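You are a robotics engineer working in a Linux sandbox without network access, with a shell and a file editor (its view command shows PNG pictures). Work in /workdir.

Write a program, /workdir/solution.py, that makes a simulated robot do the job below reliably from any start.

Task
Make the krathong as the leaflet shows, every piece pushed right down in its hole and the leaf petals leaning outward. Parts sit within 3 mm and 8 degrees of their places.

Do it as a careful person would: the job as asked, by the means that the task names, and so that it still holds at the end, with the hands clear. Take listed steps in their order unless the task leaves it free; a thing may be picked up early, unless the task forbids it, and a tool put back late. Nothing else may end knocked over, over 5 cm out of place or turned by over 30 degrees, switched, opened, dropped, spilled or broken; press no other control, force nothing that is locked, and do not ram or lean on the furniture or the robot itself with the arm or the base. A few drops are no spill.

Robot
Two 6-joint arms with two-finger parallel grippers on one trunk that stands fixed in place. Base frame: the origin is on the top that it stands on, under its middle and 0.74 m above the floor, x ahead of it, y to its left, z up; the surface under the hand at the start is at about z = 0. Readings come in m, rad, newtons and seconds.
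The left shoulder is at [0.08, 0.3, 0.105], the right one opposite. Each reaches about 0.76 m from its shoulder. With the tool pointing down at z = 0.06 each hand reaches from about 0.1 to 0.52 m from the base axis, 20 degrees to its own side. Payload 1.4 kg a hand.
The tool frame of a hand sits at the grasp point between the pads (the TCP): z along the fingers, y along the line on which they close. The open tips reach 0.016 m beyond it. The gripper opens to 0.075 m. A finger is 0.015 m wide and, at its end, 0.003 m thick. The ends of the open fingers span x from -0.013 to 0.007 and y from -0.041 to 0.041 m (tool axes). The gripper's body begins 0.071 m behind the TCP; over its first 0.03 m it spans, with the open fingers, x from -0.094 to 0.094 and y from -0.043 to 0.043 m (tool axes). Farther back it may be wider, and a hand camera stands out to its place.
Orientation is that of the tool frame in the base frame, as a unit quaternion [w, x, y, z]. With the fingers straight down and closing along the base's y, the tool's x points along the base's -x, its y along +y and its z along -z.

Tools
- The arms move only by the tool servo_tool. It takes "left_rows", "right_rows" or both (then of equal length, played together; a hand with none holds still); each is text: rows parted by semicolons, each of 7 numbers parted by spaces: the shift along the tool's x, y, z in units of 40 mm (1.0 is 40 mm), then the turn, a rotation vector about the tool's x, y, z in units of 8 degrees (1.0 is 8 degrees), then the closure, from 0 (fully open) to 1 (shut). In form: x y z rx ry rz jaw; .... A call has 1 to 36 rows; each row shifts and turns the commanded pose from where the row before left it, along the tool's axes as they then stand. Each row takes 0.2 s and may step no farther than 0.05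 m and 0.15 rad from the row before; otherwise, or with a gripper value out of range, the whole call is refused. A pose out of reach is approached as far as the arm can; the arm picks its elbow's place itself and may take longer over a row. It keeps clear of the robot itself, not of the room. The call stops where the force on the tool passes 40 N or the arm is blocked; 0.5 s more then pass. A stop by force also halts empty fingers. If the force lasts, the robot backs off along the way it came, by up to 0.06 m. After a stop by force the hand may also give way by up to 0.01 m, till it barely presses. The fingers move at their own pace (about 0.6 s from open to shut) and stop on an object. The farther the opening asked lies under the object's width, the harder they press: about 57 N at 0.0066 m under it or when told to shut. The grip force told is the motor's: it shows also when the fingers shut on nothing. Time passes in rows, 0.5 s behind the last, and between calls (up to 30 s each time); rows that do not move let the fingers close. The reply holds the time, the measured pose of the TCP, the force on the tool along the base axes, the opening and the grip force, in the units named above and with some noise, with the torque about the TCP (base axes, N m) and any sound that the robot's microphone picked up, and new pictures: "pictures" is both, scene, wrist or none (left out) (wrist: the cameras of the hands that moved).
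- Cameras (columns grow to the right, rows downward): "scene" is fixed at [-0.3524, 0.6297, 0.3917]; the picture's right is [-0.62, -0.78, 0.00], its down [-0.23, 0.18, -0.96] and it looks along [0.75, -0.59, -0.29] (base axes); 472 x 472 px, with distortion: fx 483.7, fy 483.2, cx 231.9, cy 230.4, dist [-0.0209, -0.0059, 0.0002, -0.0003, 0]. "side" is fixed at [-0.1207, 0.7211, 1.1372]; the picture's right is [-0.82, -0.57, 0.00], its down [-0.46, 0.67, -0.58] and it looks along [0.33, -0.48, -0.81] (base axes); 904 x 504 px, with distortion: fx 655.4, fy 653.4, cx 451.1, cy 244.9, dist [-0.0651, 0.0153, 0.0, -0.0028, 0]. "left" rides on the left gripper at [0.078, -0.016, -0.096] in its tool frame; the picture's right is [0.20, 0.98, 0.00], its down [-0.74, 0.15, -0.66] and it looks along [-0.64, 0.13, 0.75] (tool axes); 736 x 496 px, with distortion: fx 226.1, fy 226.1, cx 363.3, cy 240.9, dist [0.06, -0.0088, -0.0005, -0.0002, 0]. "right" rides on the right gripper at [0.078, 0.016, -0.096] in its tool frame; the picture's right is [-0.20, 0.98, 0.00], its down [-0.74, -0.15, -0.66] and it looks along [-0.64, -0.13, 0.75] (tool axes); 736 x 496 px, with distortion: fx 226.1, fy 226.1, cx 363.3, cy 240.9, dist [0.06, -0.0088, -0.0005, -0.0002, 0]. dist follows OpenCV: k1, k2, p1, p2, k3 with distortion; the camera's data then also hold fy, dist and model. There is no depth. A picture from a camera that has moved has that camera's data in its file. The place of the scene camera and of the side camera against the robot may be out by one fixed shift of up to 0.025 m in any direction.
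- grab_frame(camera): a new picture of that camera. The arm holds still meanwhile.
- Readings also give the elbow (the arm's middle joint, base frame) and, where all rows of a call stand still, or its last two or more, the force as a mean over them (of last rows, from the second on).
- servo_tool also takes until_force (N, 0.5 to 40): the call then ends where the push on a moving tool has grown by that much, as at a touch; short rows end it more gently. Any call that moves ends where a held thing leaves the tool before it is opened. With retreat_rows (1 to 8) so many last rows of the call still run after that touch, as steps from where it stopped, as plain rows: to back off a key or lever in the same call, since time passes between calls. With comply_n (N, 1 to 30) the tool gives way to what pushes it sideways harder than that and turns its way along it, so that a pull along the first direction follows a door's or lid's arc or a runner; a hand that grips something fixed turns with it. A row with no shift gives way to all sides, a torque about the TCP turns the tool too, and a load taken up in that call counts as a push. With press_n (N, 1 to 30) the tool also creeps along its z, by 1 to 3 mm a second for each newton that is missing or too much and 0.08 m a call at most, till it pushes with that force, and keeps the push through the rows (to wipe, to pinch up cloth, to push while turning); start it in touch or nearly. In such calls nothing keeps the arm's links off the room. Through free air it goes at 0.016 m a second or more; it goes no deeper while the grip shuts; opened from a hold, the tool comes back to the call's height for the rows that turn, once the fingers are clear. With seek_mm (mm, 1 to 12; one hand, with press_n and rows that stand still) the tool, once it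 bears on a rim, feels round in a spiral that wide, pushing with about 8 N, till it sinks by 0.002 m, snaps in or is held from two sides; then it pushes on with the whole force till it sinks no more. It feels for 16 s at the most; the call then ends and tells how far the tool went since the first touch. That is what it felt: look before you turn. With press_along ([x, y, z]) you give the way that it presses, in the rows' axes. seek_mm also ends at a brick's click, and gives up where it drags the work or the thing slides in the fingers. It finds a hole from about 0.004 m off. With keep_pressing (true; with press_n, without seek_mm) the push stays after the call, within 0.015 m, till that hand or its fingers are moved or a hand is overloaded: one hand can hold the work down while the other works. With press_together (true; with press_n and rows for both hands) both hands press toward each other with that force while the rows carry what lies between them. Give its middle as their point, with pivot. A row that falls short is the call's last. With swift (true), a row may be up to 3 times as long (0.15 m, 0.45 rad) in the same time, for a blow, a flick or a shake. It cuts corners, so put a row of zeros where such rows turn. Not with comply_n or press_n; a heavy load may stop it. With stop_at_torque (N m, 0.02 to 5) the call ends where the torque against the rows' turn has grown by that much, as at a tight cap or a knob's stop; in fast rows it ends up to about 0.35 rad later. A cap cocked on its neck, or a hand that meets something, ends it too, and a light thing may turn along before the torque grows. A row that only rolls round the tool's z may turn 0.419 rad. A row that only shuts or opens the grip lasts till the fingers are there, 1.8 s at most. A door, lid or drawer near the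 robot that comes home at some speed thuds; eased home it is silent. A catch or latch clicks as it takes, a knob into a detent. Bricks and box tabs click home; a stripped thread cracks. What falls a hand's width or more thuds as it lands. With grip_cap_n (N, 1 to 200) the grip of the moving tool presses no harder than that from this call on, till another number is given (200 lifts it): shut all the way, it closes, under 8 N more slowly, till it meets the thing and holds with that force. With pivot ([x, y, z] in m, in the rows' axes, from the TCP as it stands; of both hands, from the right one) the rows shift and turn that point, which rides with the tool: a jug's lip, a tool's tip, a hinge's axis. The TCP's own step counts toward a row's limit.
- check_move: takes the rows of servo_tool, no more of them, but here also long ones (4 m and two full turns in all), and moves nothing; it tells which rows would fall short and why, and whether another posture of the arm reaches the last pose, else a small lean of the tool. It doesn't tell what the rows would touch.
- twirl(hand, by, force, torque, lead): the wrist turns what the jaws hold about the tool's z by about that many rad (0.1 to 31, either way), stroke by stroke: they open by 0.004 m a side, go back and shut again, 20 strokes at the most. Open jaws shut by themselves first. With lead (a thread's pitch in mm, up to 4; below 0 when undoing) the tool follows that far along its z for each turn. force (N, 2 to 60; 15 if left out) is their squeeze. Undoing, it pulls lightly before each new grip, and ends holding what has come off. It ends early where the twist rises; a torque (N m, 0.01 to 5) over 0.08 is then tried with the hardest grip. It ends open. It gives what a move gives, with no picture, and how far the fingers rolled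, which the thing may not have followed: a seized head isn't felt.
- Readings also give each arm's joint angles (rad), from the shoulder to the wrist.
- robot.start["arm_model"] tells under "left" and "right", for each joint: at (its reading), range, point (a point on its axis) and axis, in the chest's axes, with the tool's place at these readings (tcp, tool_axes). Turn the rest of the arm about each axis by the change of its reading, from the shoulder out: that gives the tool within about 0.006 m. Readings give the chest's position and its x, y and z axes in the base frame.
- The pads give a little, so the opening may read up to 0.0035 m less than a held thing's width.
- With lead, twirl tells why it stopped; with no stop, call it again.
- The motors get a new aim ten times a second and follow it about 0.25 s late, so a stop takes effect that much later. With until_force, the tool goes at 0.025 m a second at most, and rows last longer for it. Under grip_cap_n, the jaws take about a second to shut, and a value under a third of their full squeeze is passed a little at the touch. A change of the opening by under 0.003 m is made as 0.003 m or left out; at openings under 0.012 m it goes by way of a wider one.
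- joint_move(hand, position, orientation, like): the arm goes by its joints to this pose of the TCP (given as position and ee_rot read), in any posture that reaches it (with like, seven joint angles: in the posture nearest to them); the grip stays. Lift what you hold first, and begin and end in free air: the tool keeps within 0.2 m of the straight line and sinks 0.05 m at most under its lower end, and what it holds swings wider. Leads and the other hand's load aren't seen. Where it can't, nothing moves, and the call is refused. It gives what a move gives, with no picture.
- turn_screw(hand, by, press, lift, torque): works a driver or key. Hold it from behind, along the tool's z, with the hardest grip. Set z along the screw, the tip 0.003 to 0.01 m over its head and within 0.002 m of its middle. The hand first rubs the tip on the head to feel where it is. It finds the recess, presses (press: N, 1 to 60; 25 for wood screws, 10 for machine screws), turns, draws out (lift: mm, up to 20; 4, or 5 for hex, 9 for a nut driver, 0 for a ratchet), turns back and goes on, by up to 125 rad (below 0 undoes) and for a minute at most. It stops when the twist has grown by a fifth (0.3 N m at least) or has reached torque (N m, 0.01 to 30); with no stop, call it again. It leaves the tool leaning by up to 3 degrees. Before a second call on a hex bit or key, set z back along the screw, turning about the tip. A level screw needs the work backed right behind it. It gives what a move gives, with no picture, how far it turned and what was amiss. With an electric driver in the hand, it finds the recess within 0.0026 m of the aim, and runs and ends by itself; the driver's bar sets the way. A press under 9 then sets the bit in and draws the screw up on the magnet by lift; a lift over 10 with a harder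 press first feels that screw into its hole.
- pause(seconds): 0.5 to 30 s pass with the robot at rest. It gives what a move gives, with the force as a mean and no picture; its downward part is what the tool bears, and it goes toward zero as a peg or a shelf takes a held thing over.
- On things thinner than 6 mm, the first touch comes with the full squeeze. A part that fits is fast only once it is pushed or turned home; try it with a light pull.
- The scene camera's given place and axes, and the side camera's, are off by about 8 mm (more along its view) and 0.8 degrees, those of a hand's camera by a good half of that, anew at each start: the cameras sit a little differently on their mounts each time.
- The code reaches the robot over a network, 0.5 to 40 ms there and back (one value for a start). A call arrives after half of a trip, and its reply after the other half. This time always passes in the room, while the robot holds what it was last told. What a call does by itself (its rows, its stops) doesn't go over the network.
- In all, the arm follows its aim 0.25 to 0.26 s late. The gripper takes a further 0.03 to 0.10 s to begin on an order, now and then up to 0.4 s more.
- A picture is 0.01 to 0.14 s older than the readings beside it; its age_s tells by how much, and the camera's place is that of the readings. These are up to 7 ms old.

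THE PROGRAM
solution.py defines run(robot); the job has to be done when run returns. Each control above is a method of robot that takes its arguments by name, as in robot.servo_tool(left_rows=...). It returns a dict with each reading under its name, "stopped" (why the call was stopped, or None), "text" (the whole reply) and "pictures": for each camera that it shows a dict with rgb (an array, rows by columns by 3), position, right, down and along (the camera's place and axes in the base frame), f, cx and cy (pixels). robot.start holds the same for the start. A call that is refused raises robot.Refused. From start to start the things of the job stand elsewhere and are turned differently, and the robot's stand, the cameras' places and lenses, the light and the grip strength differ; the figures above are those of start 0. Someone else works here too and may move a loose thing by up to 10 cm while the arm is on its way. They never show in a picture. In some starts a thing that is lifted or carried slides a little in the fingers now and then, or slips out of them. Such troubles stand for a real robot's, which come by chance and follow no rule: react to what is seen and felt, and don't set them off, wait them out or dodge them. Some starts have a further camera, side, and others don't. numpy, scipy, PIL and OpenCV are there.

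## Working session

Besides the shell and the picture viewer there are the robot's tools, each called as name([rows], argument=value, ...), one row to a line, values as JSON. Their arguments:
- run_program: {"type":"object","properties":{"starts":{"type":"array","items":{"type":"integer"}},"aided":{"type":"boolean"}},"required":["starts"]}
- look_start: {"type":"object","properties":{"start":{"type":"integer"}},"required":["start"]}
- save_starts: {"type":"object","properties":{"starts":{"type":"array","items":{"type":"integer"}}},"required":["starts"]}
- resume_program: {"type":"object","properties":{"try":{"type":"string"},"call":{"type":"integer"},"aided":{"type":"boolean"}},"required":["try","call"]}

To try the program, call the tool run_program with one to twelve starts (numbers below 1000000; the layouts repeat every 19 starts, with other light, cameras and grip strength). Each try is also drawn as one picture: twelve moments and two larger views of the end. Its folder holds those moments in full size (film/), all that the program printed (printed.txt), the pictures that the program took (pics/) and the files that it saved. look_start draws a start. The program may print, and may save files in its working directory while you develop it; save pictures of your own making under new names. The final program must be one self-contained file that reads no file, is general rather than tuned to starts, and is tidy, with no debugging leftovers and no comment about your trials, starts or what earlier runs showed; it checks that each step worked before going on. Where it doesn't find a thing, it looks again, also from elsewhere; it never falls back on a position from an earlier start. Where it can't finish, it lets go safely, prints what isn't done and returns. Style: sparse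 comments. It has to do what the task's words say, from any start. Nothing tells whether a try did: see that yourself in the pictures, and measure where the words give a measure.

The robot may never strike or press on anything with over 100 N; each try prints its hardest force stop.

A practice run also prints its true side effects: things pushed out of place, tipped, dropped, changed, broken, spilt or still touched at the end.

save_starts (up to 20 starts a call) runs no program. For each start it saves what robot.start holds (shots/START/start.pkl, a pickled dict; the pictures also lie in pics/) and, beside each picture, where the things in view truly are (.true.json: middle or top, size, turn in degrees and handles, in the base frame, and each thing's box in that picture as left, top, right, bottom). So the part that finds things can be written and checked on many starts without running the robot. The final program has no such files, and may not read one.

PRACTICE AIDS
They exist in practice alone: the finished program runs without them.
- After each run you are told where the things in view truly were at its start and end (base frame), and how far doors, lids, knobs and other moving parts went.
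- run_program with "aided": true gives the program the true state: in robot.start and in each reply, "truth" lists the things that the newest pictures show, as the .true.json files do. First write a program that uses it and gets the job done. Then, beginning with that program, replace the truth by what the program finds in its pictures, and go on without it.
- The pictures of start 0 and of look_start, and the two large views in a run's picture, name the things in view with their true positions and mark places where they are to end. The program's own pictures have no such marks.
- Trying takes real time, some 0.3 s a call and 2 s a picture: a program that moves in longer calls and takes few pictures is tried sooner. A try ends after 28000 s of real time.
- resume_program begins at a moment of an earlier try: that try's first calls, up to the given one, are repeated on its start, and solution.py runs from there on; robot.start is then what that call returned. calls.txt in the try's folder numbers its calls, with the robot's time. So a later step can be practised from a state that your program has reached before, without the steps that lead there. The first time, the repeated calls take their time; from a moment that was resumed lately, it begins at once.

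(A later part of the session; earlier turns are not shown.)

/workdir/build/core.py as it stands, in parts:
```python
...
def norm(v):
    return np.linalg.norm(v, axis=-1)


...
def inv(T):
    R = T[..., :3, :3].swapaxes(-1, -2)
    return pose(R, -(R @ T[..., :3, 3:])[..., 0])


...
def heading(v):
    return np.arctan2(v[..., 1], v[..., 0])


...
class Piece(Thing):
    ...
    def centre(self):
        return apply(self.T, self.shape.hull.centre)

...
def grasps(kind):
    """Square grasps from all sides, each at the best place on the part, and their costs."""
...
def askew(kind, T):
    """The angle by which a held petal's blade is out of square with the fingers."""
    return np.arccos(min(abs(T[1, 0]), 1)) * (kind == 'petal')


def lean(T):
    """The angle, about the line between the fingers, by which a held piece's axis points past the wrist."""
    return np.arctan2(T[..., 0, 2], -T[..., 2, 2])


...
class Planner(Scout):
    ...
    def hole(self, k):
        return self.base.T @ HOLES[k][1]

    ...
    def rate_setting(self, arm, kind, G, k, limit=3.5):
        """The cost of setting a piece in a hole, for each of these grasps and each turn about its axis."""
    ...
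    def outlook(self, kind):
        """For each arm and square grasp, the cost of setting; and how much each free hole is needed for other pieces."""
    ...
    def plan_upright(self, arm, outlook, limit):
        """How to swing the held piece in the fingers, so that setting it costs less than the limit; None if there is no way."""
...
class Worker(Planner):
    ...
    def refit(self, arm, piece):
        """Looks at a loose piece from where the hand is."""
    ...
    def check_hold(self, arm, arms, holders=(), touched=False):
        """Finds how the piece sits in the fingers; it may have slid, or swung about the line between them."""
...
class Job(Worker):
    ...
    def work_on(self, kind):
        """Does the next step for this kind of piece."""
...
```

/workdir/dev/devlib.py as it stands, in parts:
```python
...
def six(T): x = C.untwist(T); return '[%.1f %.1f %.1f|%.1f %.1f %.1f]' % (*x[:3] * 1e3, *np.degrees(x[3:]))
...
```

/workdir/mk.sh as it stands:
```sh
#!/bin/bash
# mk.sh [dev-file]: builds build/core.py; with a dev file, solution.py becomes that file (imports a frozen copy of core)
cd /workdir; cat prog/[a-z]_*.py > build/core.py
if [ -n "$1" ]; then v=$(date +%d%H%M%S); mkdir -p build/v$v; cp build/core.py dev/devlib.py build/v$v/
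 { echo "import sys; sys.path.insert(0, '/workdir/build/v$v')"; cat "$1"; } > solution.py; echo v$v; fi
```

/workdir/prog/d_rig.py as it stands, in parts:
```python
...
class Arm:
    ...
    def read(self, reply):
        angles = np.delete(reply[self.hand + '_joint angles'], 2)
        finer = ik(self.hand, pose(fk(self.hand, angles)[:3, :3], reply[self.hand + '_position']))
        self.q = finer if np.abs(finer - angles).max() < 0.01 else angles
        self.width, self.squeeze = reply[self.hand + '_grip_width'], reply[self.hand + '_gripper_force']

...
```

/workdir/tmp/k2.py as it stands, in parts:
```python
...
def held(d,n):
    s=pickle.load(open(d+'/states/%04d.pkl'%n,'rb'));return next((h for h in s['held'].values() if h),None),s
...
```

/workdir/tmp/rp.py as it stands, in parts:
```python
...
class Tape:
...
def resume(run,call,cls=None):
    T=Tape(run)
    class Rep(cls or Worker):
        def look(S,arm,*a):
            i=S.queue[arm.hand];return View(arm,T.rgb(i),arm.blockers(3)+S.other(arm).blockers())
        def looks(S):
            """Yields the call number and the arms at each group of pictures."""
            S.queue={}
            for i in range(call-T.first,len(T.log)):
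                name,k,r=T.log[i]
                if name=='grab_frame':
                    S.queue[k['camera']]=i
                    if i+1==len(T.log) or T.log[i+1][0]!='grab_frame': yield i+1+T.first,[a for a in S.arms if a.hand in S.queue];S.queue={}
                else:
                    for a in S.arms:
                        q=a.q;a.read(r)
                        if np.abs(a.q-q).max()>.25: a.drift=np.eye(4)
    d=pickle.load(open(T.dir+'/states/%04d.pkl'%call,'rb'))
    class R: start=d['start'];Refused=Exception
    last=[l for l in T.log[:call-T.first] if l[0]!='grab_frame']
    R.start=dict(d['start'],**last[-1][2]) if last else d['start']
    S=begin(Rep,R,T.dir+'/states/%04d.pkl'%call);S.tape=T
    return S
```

```bash
cd /workdir && cat prog/d_rig.py; cat dev/full.py dev/devlib.py
```

```text
# ---------------------------------------------------------------- the arms

OPEN = 75 * MM
ROOM, FAR = 10 * MM, 35 * MM
PARK, ALOFT = np.array([[0, -0.35, 1.6, 1.3, 1.57, 0], [0, -0.25, 0.9, 1.3, 1.57, 0]])
# How far the hand may go for a turn of each joint.
LEVERS = np.array([0.45, 0.45, 0.35, 0.25, 0.2, 0.12])
SHAKE = 0.012 * np.array([1, 1, -1.4, 0.8, -1, 1])
# What the readings may be out by: joint zeros, the foot's pose, the camera's pose on the hand, and sag.
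ERROR_SPREAD = np.r_[DEG * np.array([1, 1, 1, 4, 4, 2]), [12 * MM] * 3, [DEG] * 3, [6 * MM] * 3, [0.5 * DEG] * 3,
                     [0.3 * DEG] * 4]


class Arm:
    def __init__(self, hand, start):
        self.hand, self.error, self.held = hand, np.zeros(len(ERROR_SPREAD)), None
        self.gains = np.ones(3, np.float32)
        # Near its present posture: how a picture has corrected the pose, and how far the aim must lead the tool.
        self.drift, self.lead = np.eye(4), np.zeros(3)
        # Postures that the robot found too near to its body, and by how much they were misjudged.
        self.barred = []
        self.read(start)
        self.aim, self.asked = self.q, OPEN
        picture = start['pictures'][hand]
        self.lens = Lens(picture)
        self.given_mount = inv(fk(hand, self.q)) @ camera_pose(picture)

    def read(self, reply):
        angles = np.delete(reply[self.hand + '_joint angles'], 2)
        finer = ik(self.hand, pose(fk(self.hand, angles)[:3, :3], reply[self.hand + '_position']))
        self.q = finer if np.abs(finer - angles).max() < 0.01 else angles
        self.width, self.squeeze = reply[self.hand + '_grip_width'], reply[self.hand + '_gripper_force']

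    def offsets(self, q, error):
        fore = q[..., 1] + q[..., 2] - np.pi / 2
        sag = np.zeros(np.shape(q))
        sag[..., 1] = error[18] * np.sin(q[..., 1]) + error[19] * np.cos(fore)
        sag[..., 2] = error[20] * np.cos(fore)
        sag[..., 3] = error[21] * np.cos(fore + q[..., 3])
        return error[:6] + sag

    def stand(self, error):
        return self.drift @ pose(p=foot(self.hand)) @ twist(error[6:12]) @ pose(p=-foot(self.hand))

    def mount(self, error=None):
        return self.given_mount @ twist((self.error if error is None else error)[12:18])

    def tool(self, q=None, error=None):
        """Where the tool truly is at these readings."""
        q, error = self.q if q is None else q, self.error if error is None else error
        return self.stand(error) @ fk(self.hand, q + self.offsets(q, error))

    def joints(self, T):
        """The readings at which the tool truly is at these poses."""
        q = ik(self.hand, inv(self.stand(self.error)) @ T)
        return q - self.offsets(q - self.error[:6], self.error)

    def balls(self, q, width, load=None):
        """Centres and radii of balls that fill the arm: the links first, then the hand and its load."""
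        stand, local = self.stand(self.error), hand_balls(self.hand, width, load)
        tool, points = chain(self.hand, q + self.offsets(q, self.error))
        up = np.cross(points[:, 4] - points[:, 3], np.cross(EZ, points[:, 0] - foot(self.hand)))
        corner = points[:, 1] + 0.035 * unit(points[:, 2] - points[:, 1] + 0.2 * (points[:, 1] - points[:, 0]))
        links = np.concatenate([LINK_BLEND @ points, np.stack([corner, points[:, 4] + 0.055 * unit(up)], 1)], 1)
        centres = np.concatenate([links, apply(tool, local[..., :3])], 1)
        return apply(stand, centres), np.r_[LINK_RADII, hand_balls(self.hand, 0, load)[:, 3]]

    def blockers(self, joints=5):
        """The arm as it hides things from a camera, up to a joint or whole."""
        points = np.vstack([foot(self.hand), chain(self.hand, self.q + self.offsets(self.q, self.error))[1][:joints]])
        links = [Solid(np.vstack([a + 0.04 * BEVELS, b + 0.04 * BEVELS])) for a, b in zip(points, points[1:])]
        motor = Shape([Solid(lathe([(0.033, -0.08), (0.033, -0.2)], 8) - CRANK * EX),
                       Solid(box((0, -0.034, -0.122), (0.104, 0.01, -0.09)) * [1, SIDE[self.hand], 1])])
        hand = [Thing(motor, self.tool()), Thing(gripper(self.width), self.tool())]
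        return [Thing(Shape(links), self.stand(self.error))] + hand * (joints == 5)


def link_balls():
    ends = np.eye(5)
    blend = [(1 - s) * ends[a] + s * ends[a + 1] for a, count in enumerate((6, 2, 5, 2)) for s in np.arange(count) / count]
    return np.array(blend + [ends[4]]), MM * np.array([60] + [48] * 5 + [55] * 2 + [45] * 5 + [52] * 3 + [55, 48])


LINK_BLEND, LINK_RADII = link_balls()
LINKS = len(LINK_RADII)


class Balls:
    """An arm as an obstacle."""

    def __init__(self, centres, radii):
        self.centres, self.radii = centres, radii
        self.points = np.vstack([centres - radii[:, None], centres + radii[:, None]])

    def distance(self, P):
        parts = np.array_split(P, len(P) // 4000 + 1)
        return np.concatenate([(cdist(part, self.centres) - self.radii).min(1) for part in parts])


def gaps(centres, radii, things):
    """The gap between each ball and the nearest thing or the table, up to FAR."""
    flat, r = centres.reshape(-1, 3), np.broadcast_to(radii, centres.shape[:-1]).ravel()
    out = np.minimum(flat[:, 2] - r, FAR)
    low = np.flatnonzero(flat[:, 2] - r < 0.15 + FAR)
    for thing in things:
        T = thing.T
        corners = apply(T, thing.shape.points)
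        a, b = corners.min(0), corners.max(0)
        near = low if b[2] < 0.15 else np.arange(len(flat))
        for k in (1, 0, 2):
            near = near[np.abs(flat[near, k] - (a[k] + b[k]) / 2) - r[near] < (b[k] - a[k]) / 2 + FAR]
        if len(near):
            out[near] = np.minimum(out[near], thing.shape.distance(apply(inv(T), flat[near])) - r[near])
    return out.reshape(centres.shape[:-1])


def rod_distance(P, a, b):
    t = (((P - a) * (b - a)).sum(-1) / ((b - a) ** 2).sum(-1)).clip(0, 1)
    return norm(P - a - t[..., None] * (b - a))


def own_gaps(hand, q, balls):
    """The gaps between a hand's balls and the zones round the robot's body, which it keeps out of by its readings."""
    tool, points = chain(hand, q)
    P, R1, shoulder = apply(tool, balls[..., :3]), turn(EZ, -SIDE[hand] * q[:, 0]), MM * np.array([12, 0, 100])
    upper = apply(pose(R1 @ turn(EY, q[:, 1]), points[:, 0]), MM * np.array([[5, 0, 41], [-63, 0, 264]]))
    plate = np.abs(np.abs(P) - MM * np.array([61.5, 300, 0])) - MM * np.array([33.5, 102, 58])
    zones = [norm(plate.clip(0)) + plate.max(-1).clip(None, 0),
             norm(P - (foot(hand) + R1 @ shoulder)[:, None]) - 55 * MM, norm(P - foot(hand) * [1, -1, 1] - shoulder) - 55 * MM,
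             rod_distance(P, upper[:, :1], upper[:, 1:]) - 40 * MM,
             norm((P + 35 * MM * EX)[..., :2]) - 40 * MM, rod_distance(P, -0.01 * EX, 0.08 * EZ - 0.01 * EX) - 62 * MM]
    return np.min(zones, 0) - balls[..., 3] + np.where(balls[..., 0] > 0.08, 5 * MM, -1.5 * MM)


def shortfall(reply):
    return next((text for key, text in reply.items() if 'out of reach' in key or 'fall short' in key), None)


class Rig:
    """Moves the arms round what is known to be on the table."""

    def __init__(self, robot):
        self.robot = robot
        self.left, self.right = Arm('left', robot.start), Arm('right', robot.start)
        self.arms = (self.left, self.right)

    def other(self, arm):
        return self.right if arm is self.left else self.left

    def obstacles(self):
        raise NotImplementedError

    def load(self, arm):
        return None

    def as_obstacle(self, arm, q=None, width=None, margin=14 * MM):
        centres, radii = arm.balls((arm.q if q is None else q)[None], arm.width if width is None else width,
                                   self.load(arm))
        return Thing(Balls(centres[0], radii + margin))

    def room(self, arm, q, width, things, load=None, each=False):
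        """The least gap between the arm, in each of these postures, and the things or the robot itself."""
        centres, radii = arm.balls(q, width, load)
        out = gaps(centres[:, 2:], radii[2:], things)
        own = own_gaps(arm.hand, q, hand_balls(arm.hand, width, load))
        own -= np.max([0 * q[:, 0]] + [excess * np.exp(-(np.abs(q - old) @ LEVERS / 0.2) ** 2)
                                       for old, excess in arm.barred], 0)[:, None]
        # With its wrist over its foot, an arm can't follow the rows.
        ahead = ((centres[:, LINKS - 3] - foot(arm.hand)) * polar(-SIDE[arm.hand] * q[:, 0])).sum(1) - 0.05
        out = np.minimum(np.minimum(out[:, LINKS - 2:], own), np.minimum(out[:, :LINKS - 2].min(1), ahead)[:, None])
        return out if each else out.min(1)

    def rows(self, arm, path, width):
        T = fk(arm.hand, np.vstack([arm.aim, path]))
        steps = untwist(inv(T[:-1]) @ T[1:]) / np.repeat([40 * MM, 8 * DEG], 3)
        return ';'.join(' '.join('%.6f' % v for v in [*step, 1 - width / OPEN]) for step in steps)

    def take(self, reply):
        for arm in self.arms:
            arm.read(reply)
        return reply

    def aim_anew(self, arm, q):
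        """Rows count from the robot's last aim; where that is in doubt, it is given outright."""
        T = fk(arm.hand, q)
        quaternion = np.roll(Rotation.from_matrix(T[:3, :3]).as_quat(), 1)
        arm.aim = q
        with contextlib.suppress(self.robot.Refused):
            self.take(self.robot.joint_move(hand=arm.hand, position=T[:3, 3].tolist(), orientation=quaternion.tolist(),
                                            like=np.insert(q, 2, 0).tolist()))

    def play(self, arm, path):
        for k in range(0, len(path), 36):
            part, lag = np.array(path[k:k + 36]), (arm.aim - arm.q).clip(-0.015, 0.015)
            rows = {arm.hand + '_rows': self.rows(arm, part, arm.asked)}
            trouble = shortfall(self.robot.check_move(**rows))
            if trouble:
                own = own_gaps(arm.hand, part, hand_balls(arm.hand, arm.width)).min(1)
                if 'meet' in trouble and own.min() < ROOM:
                    arm.barred.append((part[own.argmin()], max(own.min(), 0) + (2 + len(arm.barred) / 2) * MM))
                raise Setback(trouble)
            reply = self.take(self.robot.servo_tool(**rows))
            arm.aim, trouble = part[-1], reply['stopped'] or shortfall(reply)
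            if trouble:
                self.aim_anew(arm, (arm.q + lag).clip(Q_LOW, Q_HIGH))
                raise Setback(trouble)

    def grip(self, arm, width, **options):
        arm.asked = width
        self.take(self.robot.servo_tool(**{arm.hand + '_rows': self.rows(arm, [arm.aim], width)}, **options))

    def run_through(self, arm, path):
        """Follows a route through free air to its end."""
        arm.drift, arm.lead = np.eye(4), np.zeros(3)
        self.play(arm, [*path, path[-1], path[-1]])
        far, wide = gap(fk(arm.hand, arm.aim), fk(arm.hand, arm.q))
        if far > 20 * MM or wide > 0.06:
            self.aim_anew(arm, arm.aim)

    def slide(self, arm, stops, step=8 * MM, shake=0.0):
        """Goes along straight lines, bent only where a joint would pass its limit. Shaking undoes the joints' friction."""
        stops = [arm.tool(arm.aim), *shifted(np.reshape(stops, (-1, 4, 4)), arm.lead)]
        path = arm.joints(np.vstack([straight(A, B, step) for A, B in zip(stops, stops[1:])]))
        if slack(path).min() < -0.15:
            raise Setback('out of reach')
        if shake:
            path = np.vstack([path] + [path[-1]] * 8)
            k = np.arange(len(path))[::-1, None]
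            path = path + shake * SHAKE * (-1) ** k * np.minimum(k / 8, 1) * ((k <= 8) | (step < MM))
        self.play(arm, path.clip(Q_LOW, Q_HIGH))

    def settle(self, arm, T, within=0.7 * MM, point=np.zeros(3), shake=0.8):
        """Corrects the aim till the readings put this point of the tool in its place."""
        for gain in (0.7, 0.5, 0.4, 0.3):
            self.slide(arm, T, shake=shake)
            miss = apply(T, point) - apply(arm.tool(), point)
            if norm(miss * [1, 1, 0.5]) < within:
                return
            arm.lead = (arm.lead + gain * miss).clip(-8 * MM, 8 * MM)
        if norm(miss * [1, 1, 0.5]) > 6 * MM:
            raise Setback('something is in the way of the %s hand' % arm.hand)

    def raised(self, arm, q, rise):
        """A posture with the tool higher by so much, leaning outward as far as it has to."""
        T = arm.tool(q)
        axis = unit(np.cross(T[:3, 3] - foot(arm.hand), EZ))
        options = arm.joints(pose(turn(axis, DEG * np.arange(0, 60, 2)) @ T[:3, :3], T[:3, 3] + rise * EZ))
        fine = slack(options) > 0.02
        return options[np.argmax(fine)] if fine.any() else q

    def trace(self, arm, stops, things):
        """Postures at short steps through the stops, and the room at each."""
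        path = [stops[0][None]]
        for a, b in zip(stops, stops[1:]):
            n = int(np.abs(b - a) @ LEVERS / (9 * MM)) + 1
            path.append(a + (b - a) * np.arange(1, n + 1)[:, None] / n)
        path = np.vstack(path)
        return path, self.room(arm, path, max(arm.asked, arm.width), things, self.load(arm))

    def stops(self, arm, ends, things, patience):
        """Postures between which the arm keeps clear: over the top if that does, else by trees grown from both ends."""
        least = np.minimum(self.room(arm, ends, max(arm.asked, arm.width), things, self.load(arm)), ROOM) - 1.5 * MM

        def reach(*stops):
            path, room = self.trace(arm, stops, things)
            tight = room < (least + 0.05 * np.abs(path[:, None] - ends) @ LEVERS).min(1).clip(None, ROOM)
            return not tight.any(), path[max(np.argmax(np.r_[tight, True]) - 1, 0)]

        def nearest(tree, q):
            return min(tree, key=lambda branch: np.abs(branch[-1] - q) @ LEVERS)

        for attempt in range(14):
            rises = RNG.uniform(0.01, 0.07 if attempt < 7 else 0.2, 2)
            stops = [ends[0], *[self.raised(arm, q, rise) for q, rise in zip(ends, rises) if attempt], ends[1]]
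            if reach(*stops)[0]:
                return stops
        trees = [[[end]] for end in ends]
        for attempt in range(patience):
            own, far = trees[attempt % 2], trees[1 - attempt % 2]
            aim = own[RNG.integers(len(own))][-1]
            aim = self.raised(arm, aim, RNG.uniform(0, 0.1)) + RNG.normal(0, 0.3 * RNG.random() ** 2, 6) / LEVERS * 0.6
            branch = nearest(own, aim)
            tip = reach(branch[-1], aim.clip(Q_LOW + 0.03, Q_HIGH - 0.03))[1]
            if np.abs(tip - branch[-1]).max() > 0.02:
                own.append(branch + [tip])
                other = nearest(far, tip)
                if reach(tip, other[-1])[0]:
                    found = (own[-1] + other[::-1])[::-1 if attempt % 2 else 1]
                    stops, k = found[:1], 0
                    while k < len(found) - 1:
                        k = next(n for n in range(len(found) - 1, k, -1) if n == k + 1 or reach(found[k], found[n])[0])
< truncated lines 293-370 >
...  return seen

from devlib import *
from core import *
class Dev(Tracer, Job):
    def look_around(self):
        super().look_around(); self.checkpoint('mapped %s' % {k: self.missing(k) for k in COUNTS}); dump(self)
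def run(robot):
    S = begin(Dev, robot)
    try: S.make()
    except Exception: traceback.print_exc()
    S.checkpoint('end'); pickle.dump(S.robot.log, open('calls.pkl', 'wb'))
"""Practice-only helpers: plain dumps of what the program saw."""
import pickle, time, traceback, cv2, numpy as np
import core as C
def one_thread():
    import ctypes
        L = ctypes.CDLL(lib)
        for name in ('openblas_set_num_threads', 'openblas_set_num_threads64_', 'scipy_openblas_set_num_threads', 'scipy_openblas_set_num_threads64_'):
            if hasattr(L, name): getattr(L, name)(1)
    cv2.setNumThreads(1)
try: one_thread()
except Exception as e: print('threads', e)
np.set_printoptions(precision=2, suppress=True, linewidth=170)
def png(rgb): return cv2.imencode('.png', np.ascontiguousarray(rgb), [cv2.IMWRITE_PNG_COMPRESSION, 1])[1]
def plain_start(start):
    s = dict(start); s['pictures'] = {h: dict(start['pictures'][h]) for h in ('left', 'right')}
    return s
class Recorder:
    """Mixin: notes every picture with both arms' readings."""
    def look(self, arm, *a):
        view = super().look(arm, *a)
        view.note = dict(hand=arm.hand, q={a.hand: a.q for a in self.arms}, width={a.hand: a.width for a in self.arms})
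        if not getattr(self, 'mapped', False): self.__dict__.setdefault('shots', []).append(dict(view.note, png=png(view.rgb)))
        return view
def state(S):
    """The map as plain data."""
    return dict(start=plain_start(S.robot.start), error={a.hand: a.error for a in S.arms}, gains={a.hand: a.gains for a in S.arms},
                mount={a.hand: a.given_mount for a in S.arms},
                base=S.base.T if S.base else None, racks=[r.T for r in S.racks], backdrop=[(b.shape.points, b.T) for b in S.backdrop],
                loose=[(p.kind, p.T, p.quality, p.upright) for p in S.loose], seated={k: (p.kind, p.node.T) for k, p in S.seated.items()},
                held={a.hand: a.held and (a.held.kind, a.held.node.T) for a in S.arms},
                q={a.hand: a.q for a in S.arms}, aim={a.hand: a.aim for a in S.arms}, asked={a.hand: a.asked for a in S.arms},
                extra={k: getattr(S, k) for k in getattr(S, 'KEEP', ())}, lag={a.hand: (a.drift, a.lead) for a in S.arms})
def set_state(S, d):
    for a in S.arms:
        a.error, a.gains, a.given_mount = d['error'][a.hand], d['gains'][a.hand], d['mount'][a.hand]
        a.q, a.aim, a.asked = d['q'][a.hand], d['aim'][a.hand], d['asked'][a.hand]
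        if d['lag'][a.hand] is not None: a.drift, a.lead = d['lag'][a.hand]
    S.base = C.Holder(C.base_shape(tuple(sorted(d['seated']))), C.HOLES, d['base']); S.unseen = []
    S.racks = [C.Holder(C.rack_shape(s), C.rack_holes(s), T) for s, T in zip(C.SIDE, d['racks'])]
    S.backdrop = [C.Thing(C.Shape([C.Solid(P)]), T) for P, T in d['backdrop']]; S.loose = []; S.backdrop[0] = C.post(d['backdrop'][0][0][:, 1].min())
    for kind, T, quality, upright in d['loose']:
        S.loose.append(C.Piece(kind, T)); S.loose[-1].quality, S.loose[-1].upright = quality, upright
    for k, (kind, T) in d['seated'].items():
        S.seated[k] = C.Piece(kind, T); S.seated[k].node.parent = S.base.node
    for p in S.loose: p.node.cover = np.diag(np.repeat([5e-4, .02], 3) ** 2)
    for k, v in d['extra'].items(): setattr(S, k, v)
def dump(S, name='map.pkl'):
    pickle.dump(dict(state(S), shots=S.shots, surveyed=len(S.views)), open(name, 'wb')); S.mapped = True; S.shots = []
def replay(S, s):
    for a in S.arms: a.q, a.width = s['q'][a.hand], s['width'][a.hand]
    a = getattr(S, s['hand']); o = S.other(a)
    return C.View(a, cv2.imdecode(s['png'], 1), a.blockers(3) + o.blockers())
def restore(path, cls=None, views=True):
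    d = pickle.load(open(path, 'rb'))
    class R: start = d['start']
    S = (cls or C.Scout)(R()); set_state(S, d); S.shots = d['shots']
    if views:
        V = [replay(S, s) for s in d['shots']]; S.views, S.later = V[:d['surveyed']], V[d['surveyed']:]
    for a in S.arms: a.q, a.width = d['q'][a.hand], d['asked'][a.hand]
    return S
class Logged:
    """Wraps the robot: keeps every reply, prints the stops."""
    def __init__(self, robot):
        self.robot, self.start, self.Refused, self.log = robot, robot.start, robot.Refused, []
    def __getattr__(self, name):
        def call(**k):
            r = getattr(self.robot, name)(**k)
            self.log.append((name, k, {a: b for a, b in r.items() if a not in ('pictures', 'text')}))
            why = r.get('stopped') or next((v for a, v in r.items() if 'out of reach' in a), None)
            if name == 'joint_move': print('  call', len(self.log), 'joint_move', k['hand'])
            if why and name == 'servo_tool':
                h = 'left' if 'left_rows' in k else 'right'
                print('  call', len(self.log), h, str(why)[:90], np.delete(r[h + '_joint angles'], 2), np.round(r[h + '_ft_force']))
            return r
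        return call
def crop(view, things, t, half=.05, n=240, gamma=.7, others=None):
    Cm = view.camera(); d = np.asarray(t) - Cm[:3, 3]; R = C.frame(d, np.cross(d, C.EZ + [1e-3, 0, 0])); g = np.linspace(-half, half, n); X_, Y_ = np.meshgrid(g, g)
    W = np.asarray(t) + X_[..., None] * R[:, 0] + Y_[..., None] * R[:, 1]
    im = cv2.remap(np.ascontiguousarray((view.rgb * view.arm.gains)[..., ::-1]).astype(np.float32), view.pixel(W).astype(np.float32), None, cv2.INTER_CUBIC)
    im = (255 * (im.clip(0, 255) / 255.) ** gamma).astype(np.uint8); ff = C.norm(d) * (n - 1) / 2 / half
    for tg in things:
        m = C.match(view, tg, others or things, 2)
        if m is None: continue
        p = (C.apply(tg.T, m.P) - Cm[:3, 3]) @ R; uv = p[:, :2] / p[:, 2:] * ff + (n - 1) / 2
        for u, w, e in zip(uv, m.weight, m.miss):
            if np.abs(u).max() < 3000: cv2.circle(im, (int(round(u[0] * 16)), int(round(u[1] * 16))), 12, (255, 255, 0) if w > .3 and abs(e) < 1.2 else (0, 0, 255), -1, cv2.LINE_AA, 4)
    return im
def six(T): x = C.untwist(T); return '[%.1f %.1f %.1f|%.1f %.1f %.1f]' % (*x[:3] * 1e3, *np.degrees(x[3:]))
class Tracer(Recorder):
    """Mixin: a log of the steps in log.txt, crops of every fit in fits/, and a state to resume from at each step."""
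    base_calls = 0
    def calls(self): return self.base_calls + len(self.robot.log)
    def say(self, *a):
        with open('log.txt', 'a') as f: print('%d' % self.calls(), *a, file=f)
    def checkpoint(self, what):
        import os; os.makedirs('states', exist_ok=True)
        if self.robot.log and self.robot.log[-1][0] != 'servo_tool': self.grip(self.left, self.left.asked)
        pickle.dump(dict(state(self), calls=self.calls()), open('states/%04d.pkl' % self.calls(), 'wb')); self.say('==', what, '(%.0f s, cpu %.0f, %d MB)' % (time.time() - self.t0, time.process_time(), __import__('resource').getrusage(0).ru_maxrss / 1024))
    quiet = False
    def fix(self, arms, pieces, holders=()):
        before = [p.node.T for p in pieces]; seen = super().fix(arms, pieces, holders)
        seen.drawn = [*holders, *(self.seated.values() if self.base in holders else ()), *pieces]
        if pieces and not self.quiet: self.note(seen, pieces[0], before[0])
        return seen
    def gone(self, matches, holder):
        out = super().gone(matches, holder); a = C.agreement(matches, holder, ['dark', 'light']); self.share = 'sh%.2f/%d' % a
        if holder is self.base and self.seated:
            b = np.array([C.agreement(matches, p, ['green', 'yellow']) for p in self.seated.values()]); self.share += ',%.2f/%d' % (b[:, 0] @ b[:, 1] / max(b[:, 1].sum(), 1), b[:, 1].sum())
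        if out: self.say('  gone', self.holders().index(holder), self.share)
        return out
    share = ''
    def note(self, seen, p, before):
        import os; os.makedirs('fits', exist_ok=True)
        at = C.apply(p.T, [0, 0, .015 if p.kind != 'incense' else .03])
        for v in seen.views:
            im = crop(v, seen.drawn, at, .055 if p.kind == 'petal' else .045, others=seen.others); cv2.putText(im, '%d%s q%.2f' % (self.calls(), v.arm.hand[0], p.quality), (2, 12), 0, .45, (255, 255, 255))
            cv2.imwrite('fits/%04d%s.jpg' % (self.calls(), v.arm.hand[0]), im, [cv2.IMWRITE_JPEG_QUALITY, 92])
        k = getattr(self, 'target', None); holder = [a for a in self.arms if a.held is p]
        self.say('  fix', p.kind[:3], 'q%.2f' % p.quality, 'moved', six(C.inv(before) @ p.node.T), 'dr', *['%.1f' % (1e3 * C.norm(v.node.T[:3, 3] - v.node.prior[:3, 3])) for v in seen.views],
                 *(['hole', '%.1f|%.1f' % tuple(np.multiply(C.off_place(p.kind, C.inv(self.hole(k)) @ p.T), [1e3, 1 / C.DEG])), 'tip', np.round(1e3 * C.apply(C.inv(self.hole(k)) @ p.T, C.TIP), 1), 's%.2f' % (1e3 * C.tip_doubt(p)[0])] if k is not None else []),
                 *['w%.1f f%.1f l%d' % (a.width * 1e3, a.squeeze, C.lean(p.node.T) / C.DEG) for a in holder], self.share); self.share = ''
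    def pick(self, plan):
        self.checkpoint('pick %s %s tilt %d by %s  lean %d risk %.1f cost %.1f' % (plan.piece.kind, plan.piece.centre.round(3), np.degrees(np.arccos(plan.piece.T[2, 2].clip(-1, 1))), plan.arm.hand,
                        C.lean(C.inv(plan.G)) / C.DEG, plan.risk, plan.cost))
        return super().pick(plan)
    def close(self, arm, *a):
        n = len(self.robot.log); ok = super().close(arm, *a)
        self.say('  closed', a[0].kind, ok, *['%s%.1f/%.1f' % (c[0][0], c[2][arm.hand + '_grip_width'] * 1e3, c[2][arm.hand + '_gripper_force']) for c in self.robot.log[n:]]); return ok
    def attempted(self, step, *a):
        def wrapped(*a):
            try: return step(*a)
            except C.Setback as why:
                tb = traceback.extract_tb(why.__traceback__); self.say('!! SETBACK', why, '<', ' '.join(f.name for f in tb[1:] if 'devlib' not in f.filename)); raise
            except Exception:
                self.say('!!!! BUG', traceback.format_exc()[-600:].replace('\n', ' | ')); raise C.Setback('bug')
        import io, contextlib
        with contextlib.redirect_stdout(io.StringIO()) as out: ok = super().attempted(wrapped, *a)
        for line in out.getvalue().split('\n'):
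            if line.startswith('  call'): self.say(line)
        return ok
    def look_closer(self, spot, *a, **k):
        super().look_closer(spot, *a, **k); self.say('  closer', spot.round(3), a, [(p.kind[:3], '%.2f' % p.quality, int(np.degrees(np.arccos(p.T[2, 2].clip(-1, 1))))) for p in self.loose if C.norm((p.centre - spot)[:2]) < .13])
    def look_again(self, *a):
        self.checkpoint('look again'); super().look_again(*a); self.say('  missing', {k: self.missing(k) for k in C.COUNTS})
    def seat(self, piece, k):
        super().seat(piece, k); self.say('++ SEATED', k, piece.kind)
    def suspects(self, views, holes, unseen):
        out = super().suspects(views, holes, unseen)
        for k in holes:
            p = self.seated[k]; m = [x for x in (C.match(v, p, self.things(), 1.5) for v in views) if x]
            self.say('  fix-seated' if k not in out else '  suspect', k, 'q%.2f n%d' % (C.quality(m, p), C.agreement(m, p)[1]), six(C.inv(C.HOLES[k][1]) @ p.node.T))
        return out
    def inspect(self, holes):
        if holes: self.checkpoint('inspect %s' % (holes if len(holes) < 5 else len(holes)))
        return super().inspect(holes)
    def shove(self, plan):
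        self.checkpoint('shove %s by %s to %s cost %.1f' % (plan.piece.centre.round(3), plan.arm.hand, plan.end[:2, 3].round(3), plan.cost)); return super().shove(plan)
    def trace_base(self, views):
        T = self.base.T; super().trace_base(views); self.say('  base moved', six(C.inv(T) @ self.base.T))
    def set_in(self, arm, k, *a):
        self.checkpoint('set %s in %d by %s lean %d' % (arm.held.kind, k, arm.hand, C.lean(arm.held.node.T) / C.DEG)); self.target = k
        try: return super().set_in(arm, k, *a)
        finally: self.target = None
    def upright(self, arm, plan):
        self.checkpoint('upright %s by %s lean %d swing %d cost %.1f at %s' % (arm.held.kind, arm.hand, C.lean(arm.held.node.T) / C.DEG, plan.swing / C.DEG, plan.cost, arm.tool(plan.q)[:3, 3].round(2)))
        super().upright(arm, plan); T = arm.held.node.T; self.say('  lean now %d hold %.1f' % (C.lean(T) / C.DEG, 1e3 * C.in_pads(C.apply(T, C.GRIPS[arm.held.kind].line)).max()))
    def lay_down(self, arm, *a):
        self.checkpoint('lay down %s by %s' % (arm.held.kind, arm.hand)); return super().lay_down(arm, *a)
    def check_hold(self, arm, *a, **k):
        before = arm.held.node.T; self.quiet = True
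        try: seen = super().check_hold(arm, *a, **k)
        finally: self.quiet = False
        self.note(seen, arm.held, before); return seen
def begin(cls, robot, path=None):
    """A job on this robot, from the start or from a saved state."""
    if not path:
        S = cls(Logged(robot))
    else:
        d = pickle.load(open(path, 'rb')); now = robot.start; L = Logged(robot); L.start = d['start']; S = cls(L); set_state(S, d)
        S.base_calls = d.get('calls', 0)
        for a in S.arms:
            a.read(now); h = d['held'][a.hand]
            if now['time_s'] < .5: a.aim, a.asked, a.drift, a.lead, S.base_calls = a.q, C.OPEN, np.eye(4), np.zeros(3), 0
            if h:
                a.held = C.Piece(h[0], h[1]); g = C.GRIPS[h[0]]; a.held.quality = .6
                a.held.shape = C.piece_shape(h[0], round(min(a.width / g.width, 1), 2) if h[0] not in C.STICKS else 1.); a.held.node.cover = np.diag(np.repeat([1e-3, .04], 3) ** 2)
    S.t0 = time.time(); S.mapped = bool(path); return S
def true_names(S):
    """Practice only: the simulator's numbering of the mapped pieces."""
    import sys; sys.path.insert(0, '/workdir/tmp'); from truth import start_truth
    soft = [p for p in S.loose if p.kind not in C.STICKS]; P = np.array([p.centre for p in soft])
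    n = min(range(19), key=lambda n: C.cdist(P, [t['centre'] for t in start_truth(n)]).min(1).mean()); T = start_truth(n); names = {}
    for p in soft:
        same = [t for t in T if p.kind in t['name']]; k = C.cdist([p.centre], [t['centre'] for t in same]).argmin()
        names[p] = '%s%d@%s' % (p.kind, k + 1, np.round(same[k]['centre'][:2], 2))
    return n, names
def saved_map(robot, pattern='/workdir/runs/0*_start*/map.pkl'):
    """The newest map saved for this very start."""
    import glob
    for p in sorted(glob.glob(pattern))[::-1]:
        try: s = pickle.load(open(p, 'rb'))['start']
        except Exception: continue
        a, b = s['pictures']['left'], robot.start['pictures']['left']
        if np.abs(cv2.blur(a['rgb'], (9, 9)).astype(float) - cv2.blur(b['rgb'], (9, 9))).mean() < 1.5 and p.split('/')[-2][:3] >= '035': return p
    raise SystemExit('no map of this start')
```

```bash
cd /workdir && sed -n 290,371p prog/d_rig.py; grep -n "^class Node" -A48 prog/b_fit.py; ls runs/046_start21/states | tail -22 | tr '\n' ' '; echo; ls runs/046_start23/states | tail -12 | tr '\n' ' '; echo; grep -n "==" runs/046_start25/log.txt | tail -12 | cut -c1-130
```

```text
                    stops, k = found[:1], 0
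                    while k < len(found) - 1:
                        k = next(n for n in range(len(found) - 1, k, -1) if n == k + 1 or reach(found[k], found[n])[0])
                        stops.append(found[k])
                    return stops
        return None

    def route(self, arm, goal, things, patience=500):
        """Rows to the goal that keep clear of the things and the other arm; short ones where it is tight."""
        ends, other = np.array([arm.aim, goal]), self.as_obstacle(self.other(arm))
        centres, radii = arm.balls(ends, max(arm.asked, arm.width), self.load(arm))
        other.shape.radii -= np.clip(ROOM - min((other.distance(each) - radii).min() for each in centres), 0, 14 * MM)
        things = things + [other]
        stops = self.stops(arm, ends, things, patience)
        if stops is None:
            return None
        path, room = self.trace(arm, stops, things)
        T = fk(arm.hand, path)
        far, wide = gap(T[:-1], T[1:])
        way = np.r_[0, np.cumsum(np.maximum(far, 0.3 * wide))]
        pace = np.minimum(1.1 * ndimage.minimum_filter1d(room, 5), 12 * MM + 0.6 * (way[-1] - way)).clip(8 * MM, 38 * MM)
        ticks = np.r_[0, np.cumsum(np.diff(way) / pace[1:])]
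        at = np.linspace(0, ticks[-1], int(ticks[-1]) + 2)[1:]
        return np.stack([np.interp(at, ticks, angles) for angles in path.T], -1)

    def travel(self, arm, goal, make_way=False, patience=500):
        """Goes to a posture; the other arm makes way if it may and has to."""
        if np.isnan(goal).any():
            raise Setback('out of reach')
        other, goal, path = self.other(arm), goal.clip(Q_LOW + 0.01, Q_HIGH - 0.01), None
        if not arm.held and arm.asked < arm.width - 5 * MM:
            self.grip(arm, arm.asked)
        arm.drift, arm.lead = np.eye(4), np.zeros(3)
        for aside in [other.q, PARK, ALOFT][:3 if make_way else 1]:
            last = aside is ALOFT or not make_way
            if path is None and (last or self.apart(arm, goal, other, aside) > 6 * ROOM):
                if aside is not other.q:
                    with contextlib.suppress(Setback):
                        self.travel(other, aside)
                path = self.route(arm, goal, self.obstacles(), patience if last else 80)
        if path is None:
            raise Setback('no clear way for the %s arm' % arm.hand)
        self.run_through(arm, path)

    def apart(self, arm, q, other, other_q):
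        (a, ra), (b, rb) = arm.balls(q[None], OPEN), other.balls(other_q[None], OPEN)
        return (cdist(a[0], b[0]) - ra[:, None] - rb).min()

    def look(self, arm, hiding=()):
        other = self.other(arm)
        for _ in range(3):
            picture = self.robot.grab_frame(camera=arm.hand)['pictures'][arm.hand]
            if gap(camera_pose(picture), fk(arm.hand, arm.q) @ arm.given_mount)[1] < 0.22 * DEG:
                break
            self.grip(arm, arm.asked)
        return View(arm, picture['rgb'], [*arm.blockers(3), *other.blockers(), *hiding])

    def viewpoints(self, arm, targets, distance, elevation, most=250, also=()):
        """Clear postures from which the hand's camera has one of the targets in its picture."""
        count, targets = 30000, np.atleast_2d(targets)
        targets = targets[RNG.integers(len(targets), size=count)]
        pitch, yaw, roll = RNG.uniform([0.2, -1, -2], [2.1, 1, 2], (count, 3)).T
        R = (turn(EZ, heading(targets - foot(arm.hand)) + RNG.normal(0, 0.3, count)) @ turn(EY, pitch)
             @ turn(EZ, yaw) @ turn(EX, roll) @ TOOL_AT_REST @ arm.mount()[:3, :3])
        spot = np.c_[RNG.uniform([-0.9, -0.8], [0.9, 0.1], (count, 2)), np.ones(count)]
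        ray = (R @ unit(spot)[..., None])[..., 0]
        k = np.abs(np.arcsin(-ray[:, 2]) / DEG - np.mean(elevation)) < np.ptp(elevation) / 2
        q = arm.joints(pose(R, targets - RNG.uniform(*distance, (count, 1)) * ray)[k] @ inv(arm.mount()))
        q = q[slack(q) > 0.04][:most]
        if not len(q):
            return q
        things = [*self.obstacles(), self.as_obstacle(self.other(arm)), *also]
        return q[self.room(arm, q, arm.asked, things, self.load(arm)) > ROOM + 2 * MM]

    def in_sight(self, arm, q, points, margin=15):
        """Which points the camera has in its picture, past its own fingers, in each posture."""
        local = apply(inv(arm.tool(q)), points)
        mount = arm.mount()
        seen = arm.lens.covers(apply(inv(mount), local), margin)
        seen[seen] = ~gripper(arm.asked).crossed(mount[:3, 3], local[seen], 3 * MM)
        return seen

98:class Node:
99-    """A pose under estimation, with what is known of it beforehand. Without a spread it is fixed."""
100-
101-    def __init__(self, T, spread=None, parent=None):
102-        self.parent, self.cover = parent, np.zeros((6, 6))
103-        self.reset(T, spread)
104-
105-    def reset(self, T, spread=None, pivot=np.zeros(3)):
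106-        self.T, self.prior, self.info = T, T, None
107-        if spread is not None:
108-            sigma = np.concatenate([np.broadcast_to(s, 3) for s in spread])
109-            A = np.kron(np.eye(2), T[:3, :3])
110-            A[:3, 3:] = T[:3, :3] @ np.cross(np.eye(3), pivot).T
111-            self.info = A.T @ np.diag(sigma ** -2.0) @ A
112-
113-    def loosen(self, spread, pivot=np.zeros(3)):
114-        """Takes the last fit as what is known, less sure by the spread."""
115-        self.reset(self.T, spread, pivot)
116-        self.info = np.linalg.inv(np.linalg.inv(self.info) + self.cover)
117-
118-    def line(self):
119-        return [self] + (self.parent.line() if self.parent else [])
120-
121-    def world(self):
122-        return self.parent.world() @ self.T if self.parent else self.T
123-
124-
125-class Thing:
126-    """A shape at a place."""
127-
128-    def __init__(self, shape, T=np.eye(4), spread=None, parent=None):
129-        self.shape, self.node = shape, Node(T, spread, parent)
130-
131-    @property
132-    def T(self):
133-        return self.node.world()
134-
135-    def distance(self, P):
136-        return self.shape.distance(apply(inv(self.T), P))
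137-
138-    def crossed(self, eye, P, grow=0.0):
139-        back = inv(self.T)
140-        return self.shape.crossed(apply(back, eye), apply(back, P), grow)
141-
142-
143-# ---------------------------------------------------------------- pictures, and fitting shapes to them
144-
145-def camera_pose(picture):
146-    return pose(frame(picture['along'], picture['right']), picture['position'])
1043.pkl 1075.pkl 1110.pkl 1124.pkl 1154.pkl 1209.pkl 1216.pkl 1243.pkl 1286.pkl 1304.pkl 1317.pkl 1324.pkl 1331.pkl 1354.pkl 1395.pkl 1418.pkl 1459.pkl 1482.pkl 1523.pkl 1550.pkl 1585.pkl 1615.pkl 
1551.pkl 1557.pkl 1563.pkl 1584.pkl 1623.pkl 1644.pkl 1679.pkl 1702.pkl 1737.pkl 1760.pkl 1801.pkl 1833.pkl 
273:1478 == set petal in 12 by left lean -10 (3920 s, cpu 233)
281:1511 == pick candle [ 0.44 -0.16  0.06] tilt 0 by right  lean -38 risk 0.1 cost 0.8 (4016 s, cpu 243)
286:1532 == set candle in 15 by right lean -38 (4041 s, cpu 245)
294:1569 == pick incense [ 0.44 -0.34  0.07] tilt 3 by right  lean -32 risk 0.1 cost 0.5 (4133 s, cpu 257)
300:1596 == pick incense [ 0.44 -0.22  0.07] tilt 0 by right  lean -32 risk 0.1 cost 0.5 (4186 s, cpu 266)
305:1615 == set incense in 18 by right lean -31 (4214 s, cpu 269)
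313:1652 == pick incense [ 0.44 -0.28  0.07] tilt 4 by right  lean -30 risk 0.1 cost 0.7 (4308 s, cpu 281)
318:1677 == set incense in 17 by right lean -29 (4339 s, cpu 283)
326:1714 == pick incense [ 0.45 -0.34  0.07] tilt 1 by right  lean 26 risk 0.2 cost 1.4 (4427 s, cpu 290)
331:1731 == set incense in 16 by right lean 26 (4450 s, cpu 292)
341:1774 == inspect 19 (4570 s, cpu 304)
361:1806 == end (4633 s, cpu 311)
```

```bash
cd /workdir && ./mk.sh && cat > tmp/s1.py <<'E'
from rp import *
import time
class J(Job):
    def shove(S,plan): print('  -> shove',plan.arm.hand,'cost %.1f'%plan.cost,plan.end[:2,3])
    def pick(S,plan): print('  -> pick',plan.piece.centre,plan.arm.hand,'risk %.1f cost %.1f'%(plan.risk,plan.cost))
    def clear_doubts(S,kind): pass
for run,call in (('046_start21',1110),('046_start23',1343)):
    S=resume(run,call,J);t=time.process_time()
    print(run,[(p.centre.round(3),round(p.quality,2)) for p in S.loose if p.kind=='petal'])
    try: S.work_on('petal')
    except Setback as e: print('setback',e)
    print('cpu %.1f'%(time.process_time()-t))
# incense refit
S=resume('046_start25',1569,J)
piece=min((p for p in S.loose if p.kind=='incense'),key=lambda p:norm(p.centre-[.44,-.34,.07]))
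for n,(i,arms) in enumerate(S.looks()):
    if n>1: break
    T=piece.T;S.refit(arms[0],piece);print(i,six(inv(T)@piece.T),'q%.2f'%piece.quality,piece.node.parent,np.degrees(np.arccos(piece.T[2,2])))
E
cd tmp && timeout 550 python s1.py; grep -n "upright" ../runs/046_start30/log.txt | cut -c1-120 | head -20
```

```text
046_start21 [(array([0.37, 0.04, 0.01]), np.float64(0.86)), (array([0.14, 0.27, 0.  ]), np.float64(0.81)), (array([0.24, 0.04, 0.02]), np.float64(0.82))]
  -> pick [0.37 0.04 0.01] left risk 1.0 cost 7.7
cpu 1.5
046_start23 [(array([0.14, 0.36, 0.01]), np.float64(0.87)), (array([0.26, 0.24, 0.01]), np.float64(0.88))]
  -> pick [0.13 0.36 0.01] left risk 1.9 cost 8.4
cpu 2.0
72:541 == upright amaranth by right lean 56 swing 88 cost 1.8 at [0.25 0.18 0.1 ] (1391 s, cpu 91)
81:595 == upright amaranth by right lean 54 swing 70 cost 1.7 at [0.36 0.07 0.13] (1564 s, cpu 96)
87:641 !! SETBACK the amaranth has left the fingers < work_on carry_on upright check_hold
170:1115 == upright petal by right lean -85 swing -61 cost 1.5 at [0.41 0.16 0.1 ] (2852 s, cpu 175)
190:1220 == upright petal by left lean 56 swing 80 cost 2.6 at [0.38 0.17 0.21] (3139 s, cpu 192)
212:1337 == upright petal by left lean 77 swing 85 cost 2.2 at [0.36 0.08 0.22] (3409 s, cpu 206)
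236:1494 == upright petal by right lean -101 swing -77 cost 2.0 at [0.17 0.1  0.13] (3788 s, cpu 247)
265:1655 == upright petal by left lean -125 swing -100 cost 2.4 at [0.33 0.1  0.2 ] (4152 s, cpu 315)
291:1806 == upright petal by left lean 72 swing 96 cost 2.7 at [0.34 0.19 0.21] (4381 s, cpu 337)Traceback (most recent call last):
  File "/workdir/tmp/s1.py", line 16, in <module>
    for n,(i,arms) in enumerate(S.looks()):
                      ~~~~~~~~~^^^^^^^^^^^
  File "/workdir/tmp/rp.py", line 26, in looks
    q=a.q;a.read(r)
          ~~~~~~^^^
  File "/workdir/build/core.py", line 695, in read
    angles = np.delete(reply[self.hand + '_joint angles'], 2)
                       ~~~~~^^^^^^^^^^^^^^^^^^^^^^^^^^^^^
KeyError: 'left_joint angles'
```

```bash
cd /workdir/tmp && python - <<'E'
s=open('rp.py').read()
s=s.replace("                else:\n                    for a in S.arms:","                elif name!='check_move':\n                    for a in S.arms:").replace("if l[0]!='grab_frame']\n    R.start","if l[0] not in('grab_frame','check_move')]\n    R.start")
open('rp.py','w').write(s)
E
cat > s2.py <<'E'
from rp import *
import time
S=resume('046_start25',1569,Job)
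piece=min((p for p in S.loose if p.kind=='incense'),key=lambda p:norm(p.centre-[.44,-.34,.07]))
for n,(i,arms) in enumerate(S.looks()):
    if n>1: break
    T=piece.T;S.refit(arms[0],piece);print(i,six(inv(T)@piece.T),'q%.2f'%piece.quality,piece.node.parent,np.degrees(np.arccos(piece.T[2,2].clip(-1,1))))
for run,call in (('046_start21',1216),('046_start30',1220)):
    S=resume(run,call,Job);arm=[a for a in S.arms if a.held][0]
    print(run,arm.hand,'lean',lean(arm.held.node.T)/DEG)
    for n,(i,arms) in enumerate(S.looks()):
        if n>3: break
        t=time.process_time()
        try: S.check_hold(arm,arms)
        except Setback as e: print(e);break
        print(i,len(arms),'q%.2f lean %d askew %d cpu %.1f'%(arm.held.quality,lean(arm.held.node.T)/DEG,askew('petal',arm.held.node.T)/DEG,time.process_time()-t))
S=resume('046_start30',541,Job);arm=[a for a in S.arms if a.held][0];t=time.process_time()
o=S.outlook('amaranth');p=S.plan_upright(arm,o,20);print(p.swing/DEG,p.cost,time.process_time()-t)
for run,call in (('046_start21',1110),('046_start23',1343)):
    S=resume(run,call,Job);o=S.outlook('petal');print(run,o.holes,o.demand,{a.hand:c.min().round(1) for a,c in o.costs.items()},S.base.T[:3,3],heading(S.base.T[:,0])/DEG)
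    for k in o.holes: print(k,S.hole(k)[:3,3],{a.hand:S.rate_setting(a,'petal',grasps('petal')[0],k,9).min().round(1) for a in S.arms})
E
timeout 550 python s2.py
```

```text
1572 [1.5 0.1 -0.3|-2.8 3.2 -1.9] q0.76 None 1.133268486517237
1577 [-0.4 -0.1 -0.6|1.0 -0.5 0.1] q0.76 None 0.5960678589528516Traceback (most recent call last):
  File "/workdir/tmp/s2.py", line 9, in <module>
    S=resume(run,call,Job);arm=[a for a in S.arms if a.held][0]
                               ~~~~~~~~~~~~~~~~~~~~~~~~~~~~~^^^
IndexError: list index out of range
```

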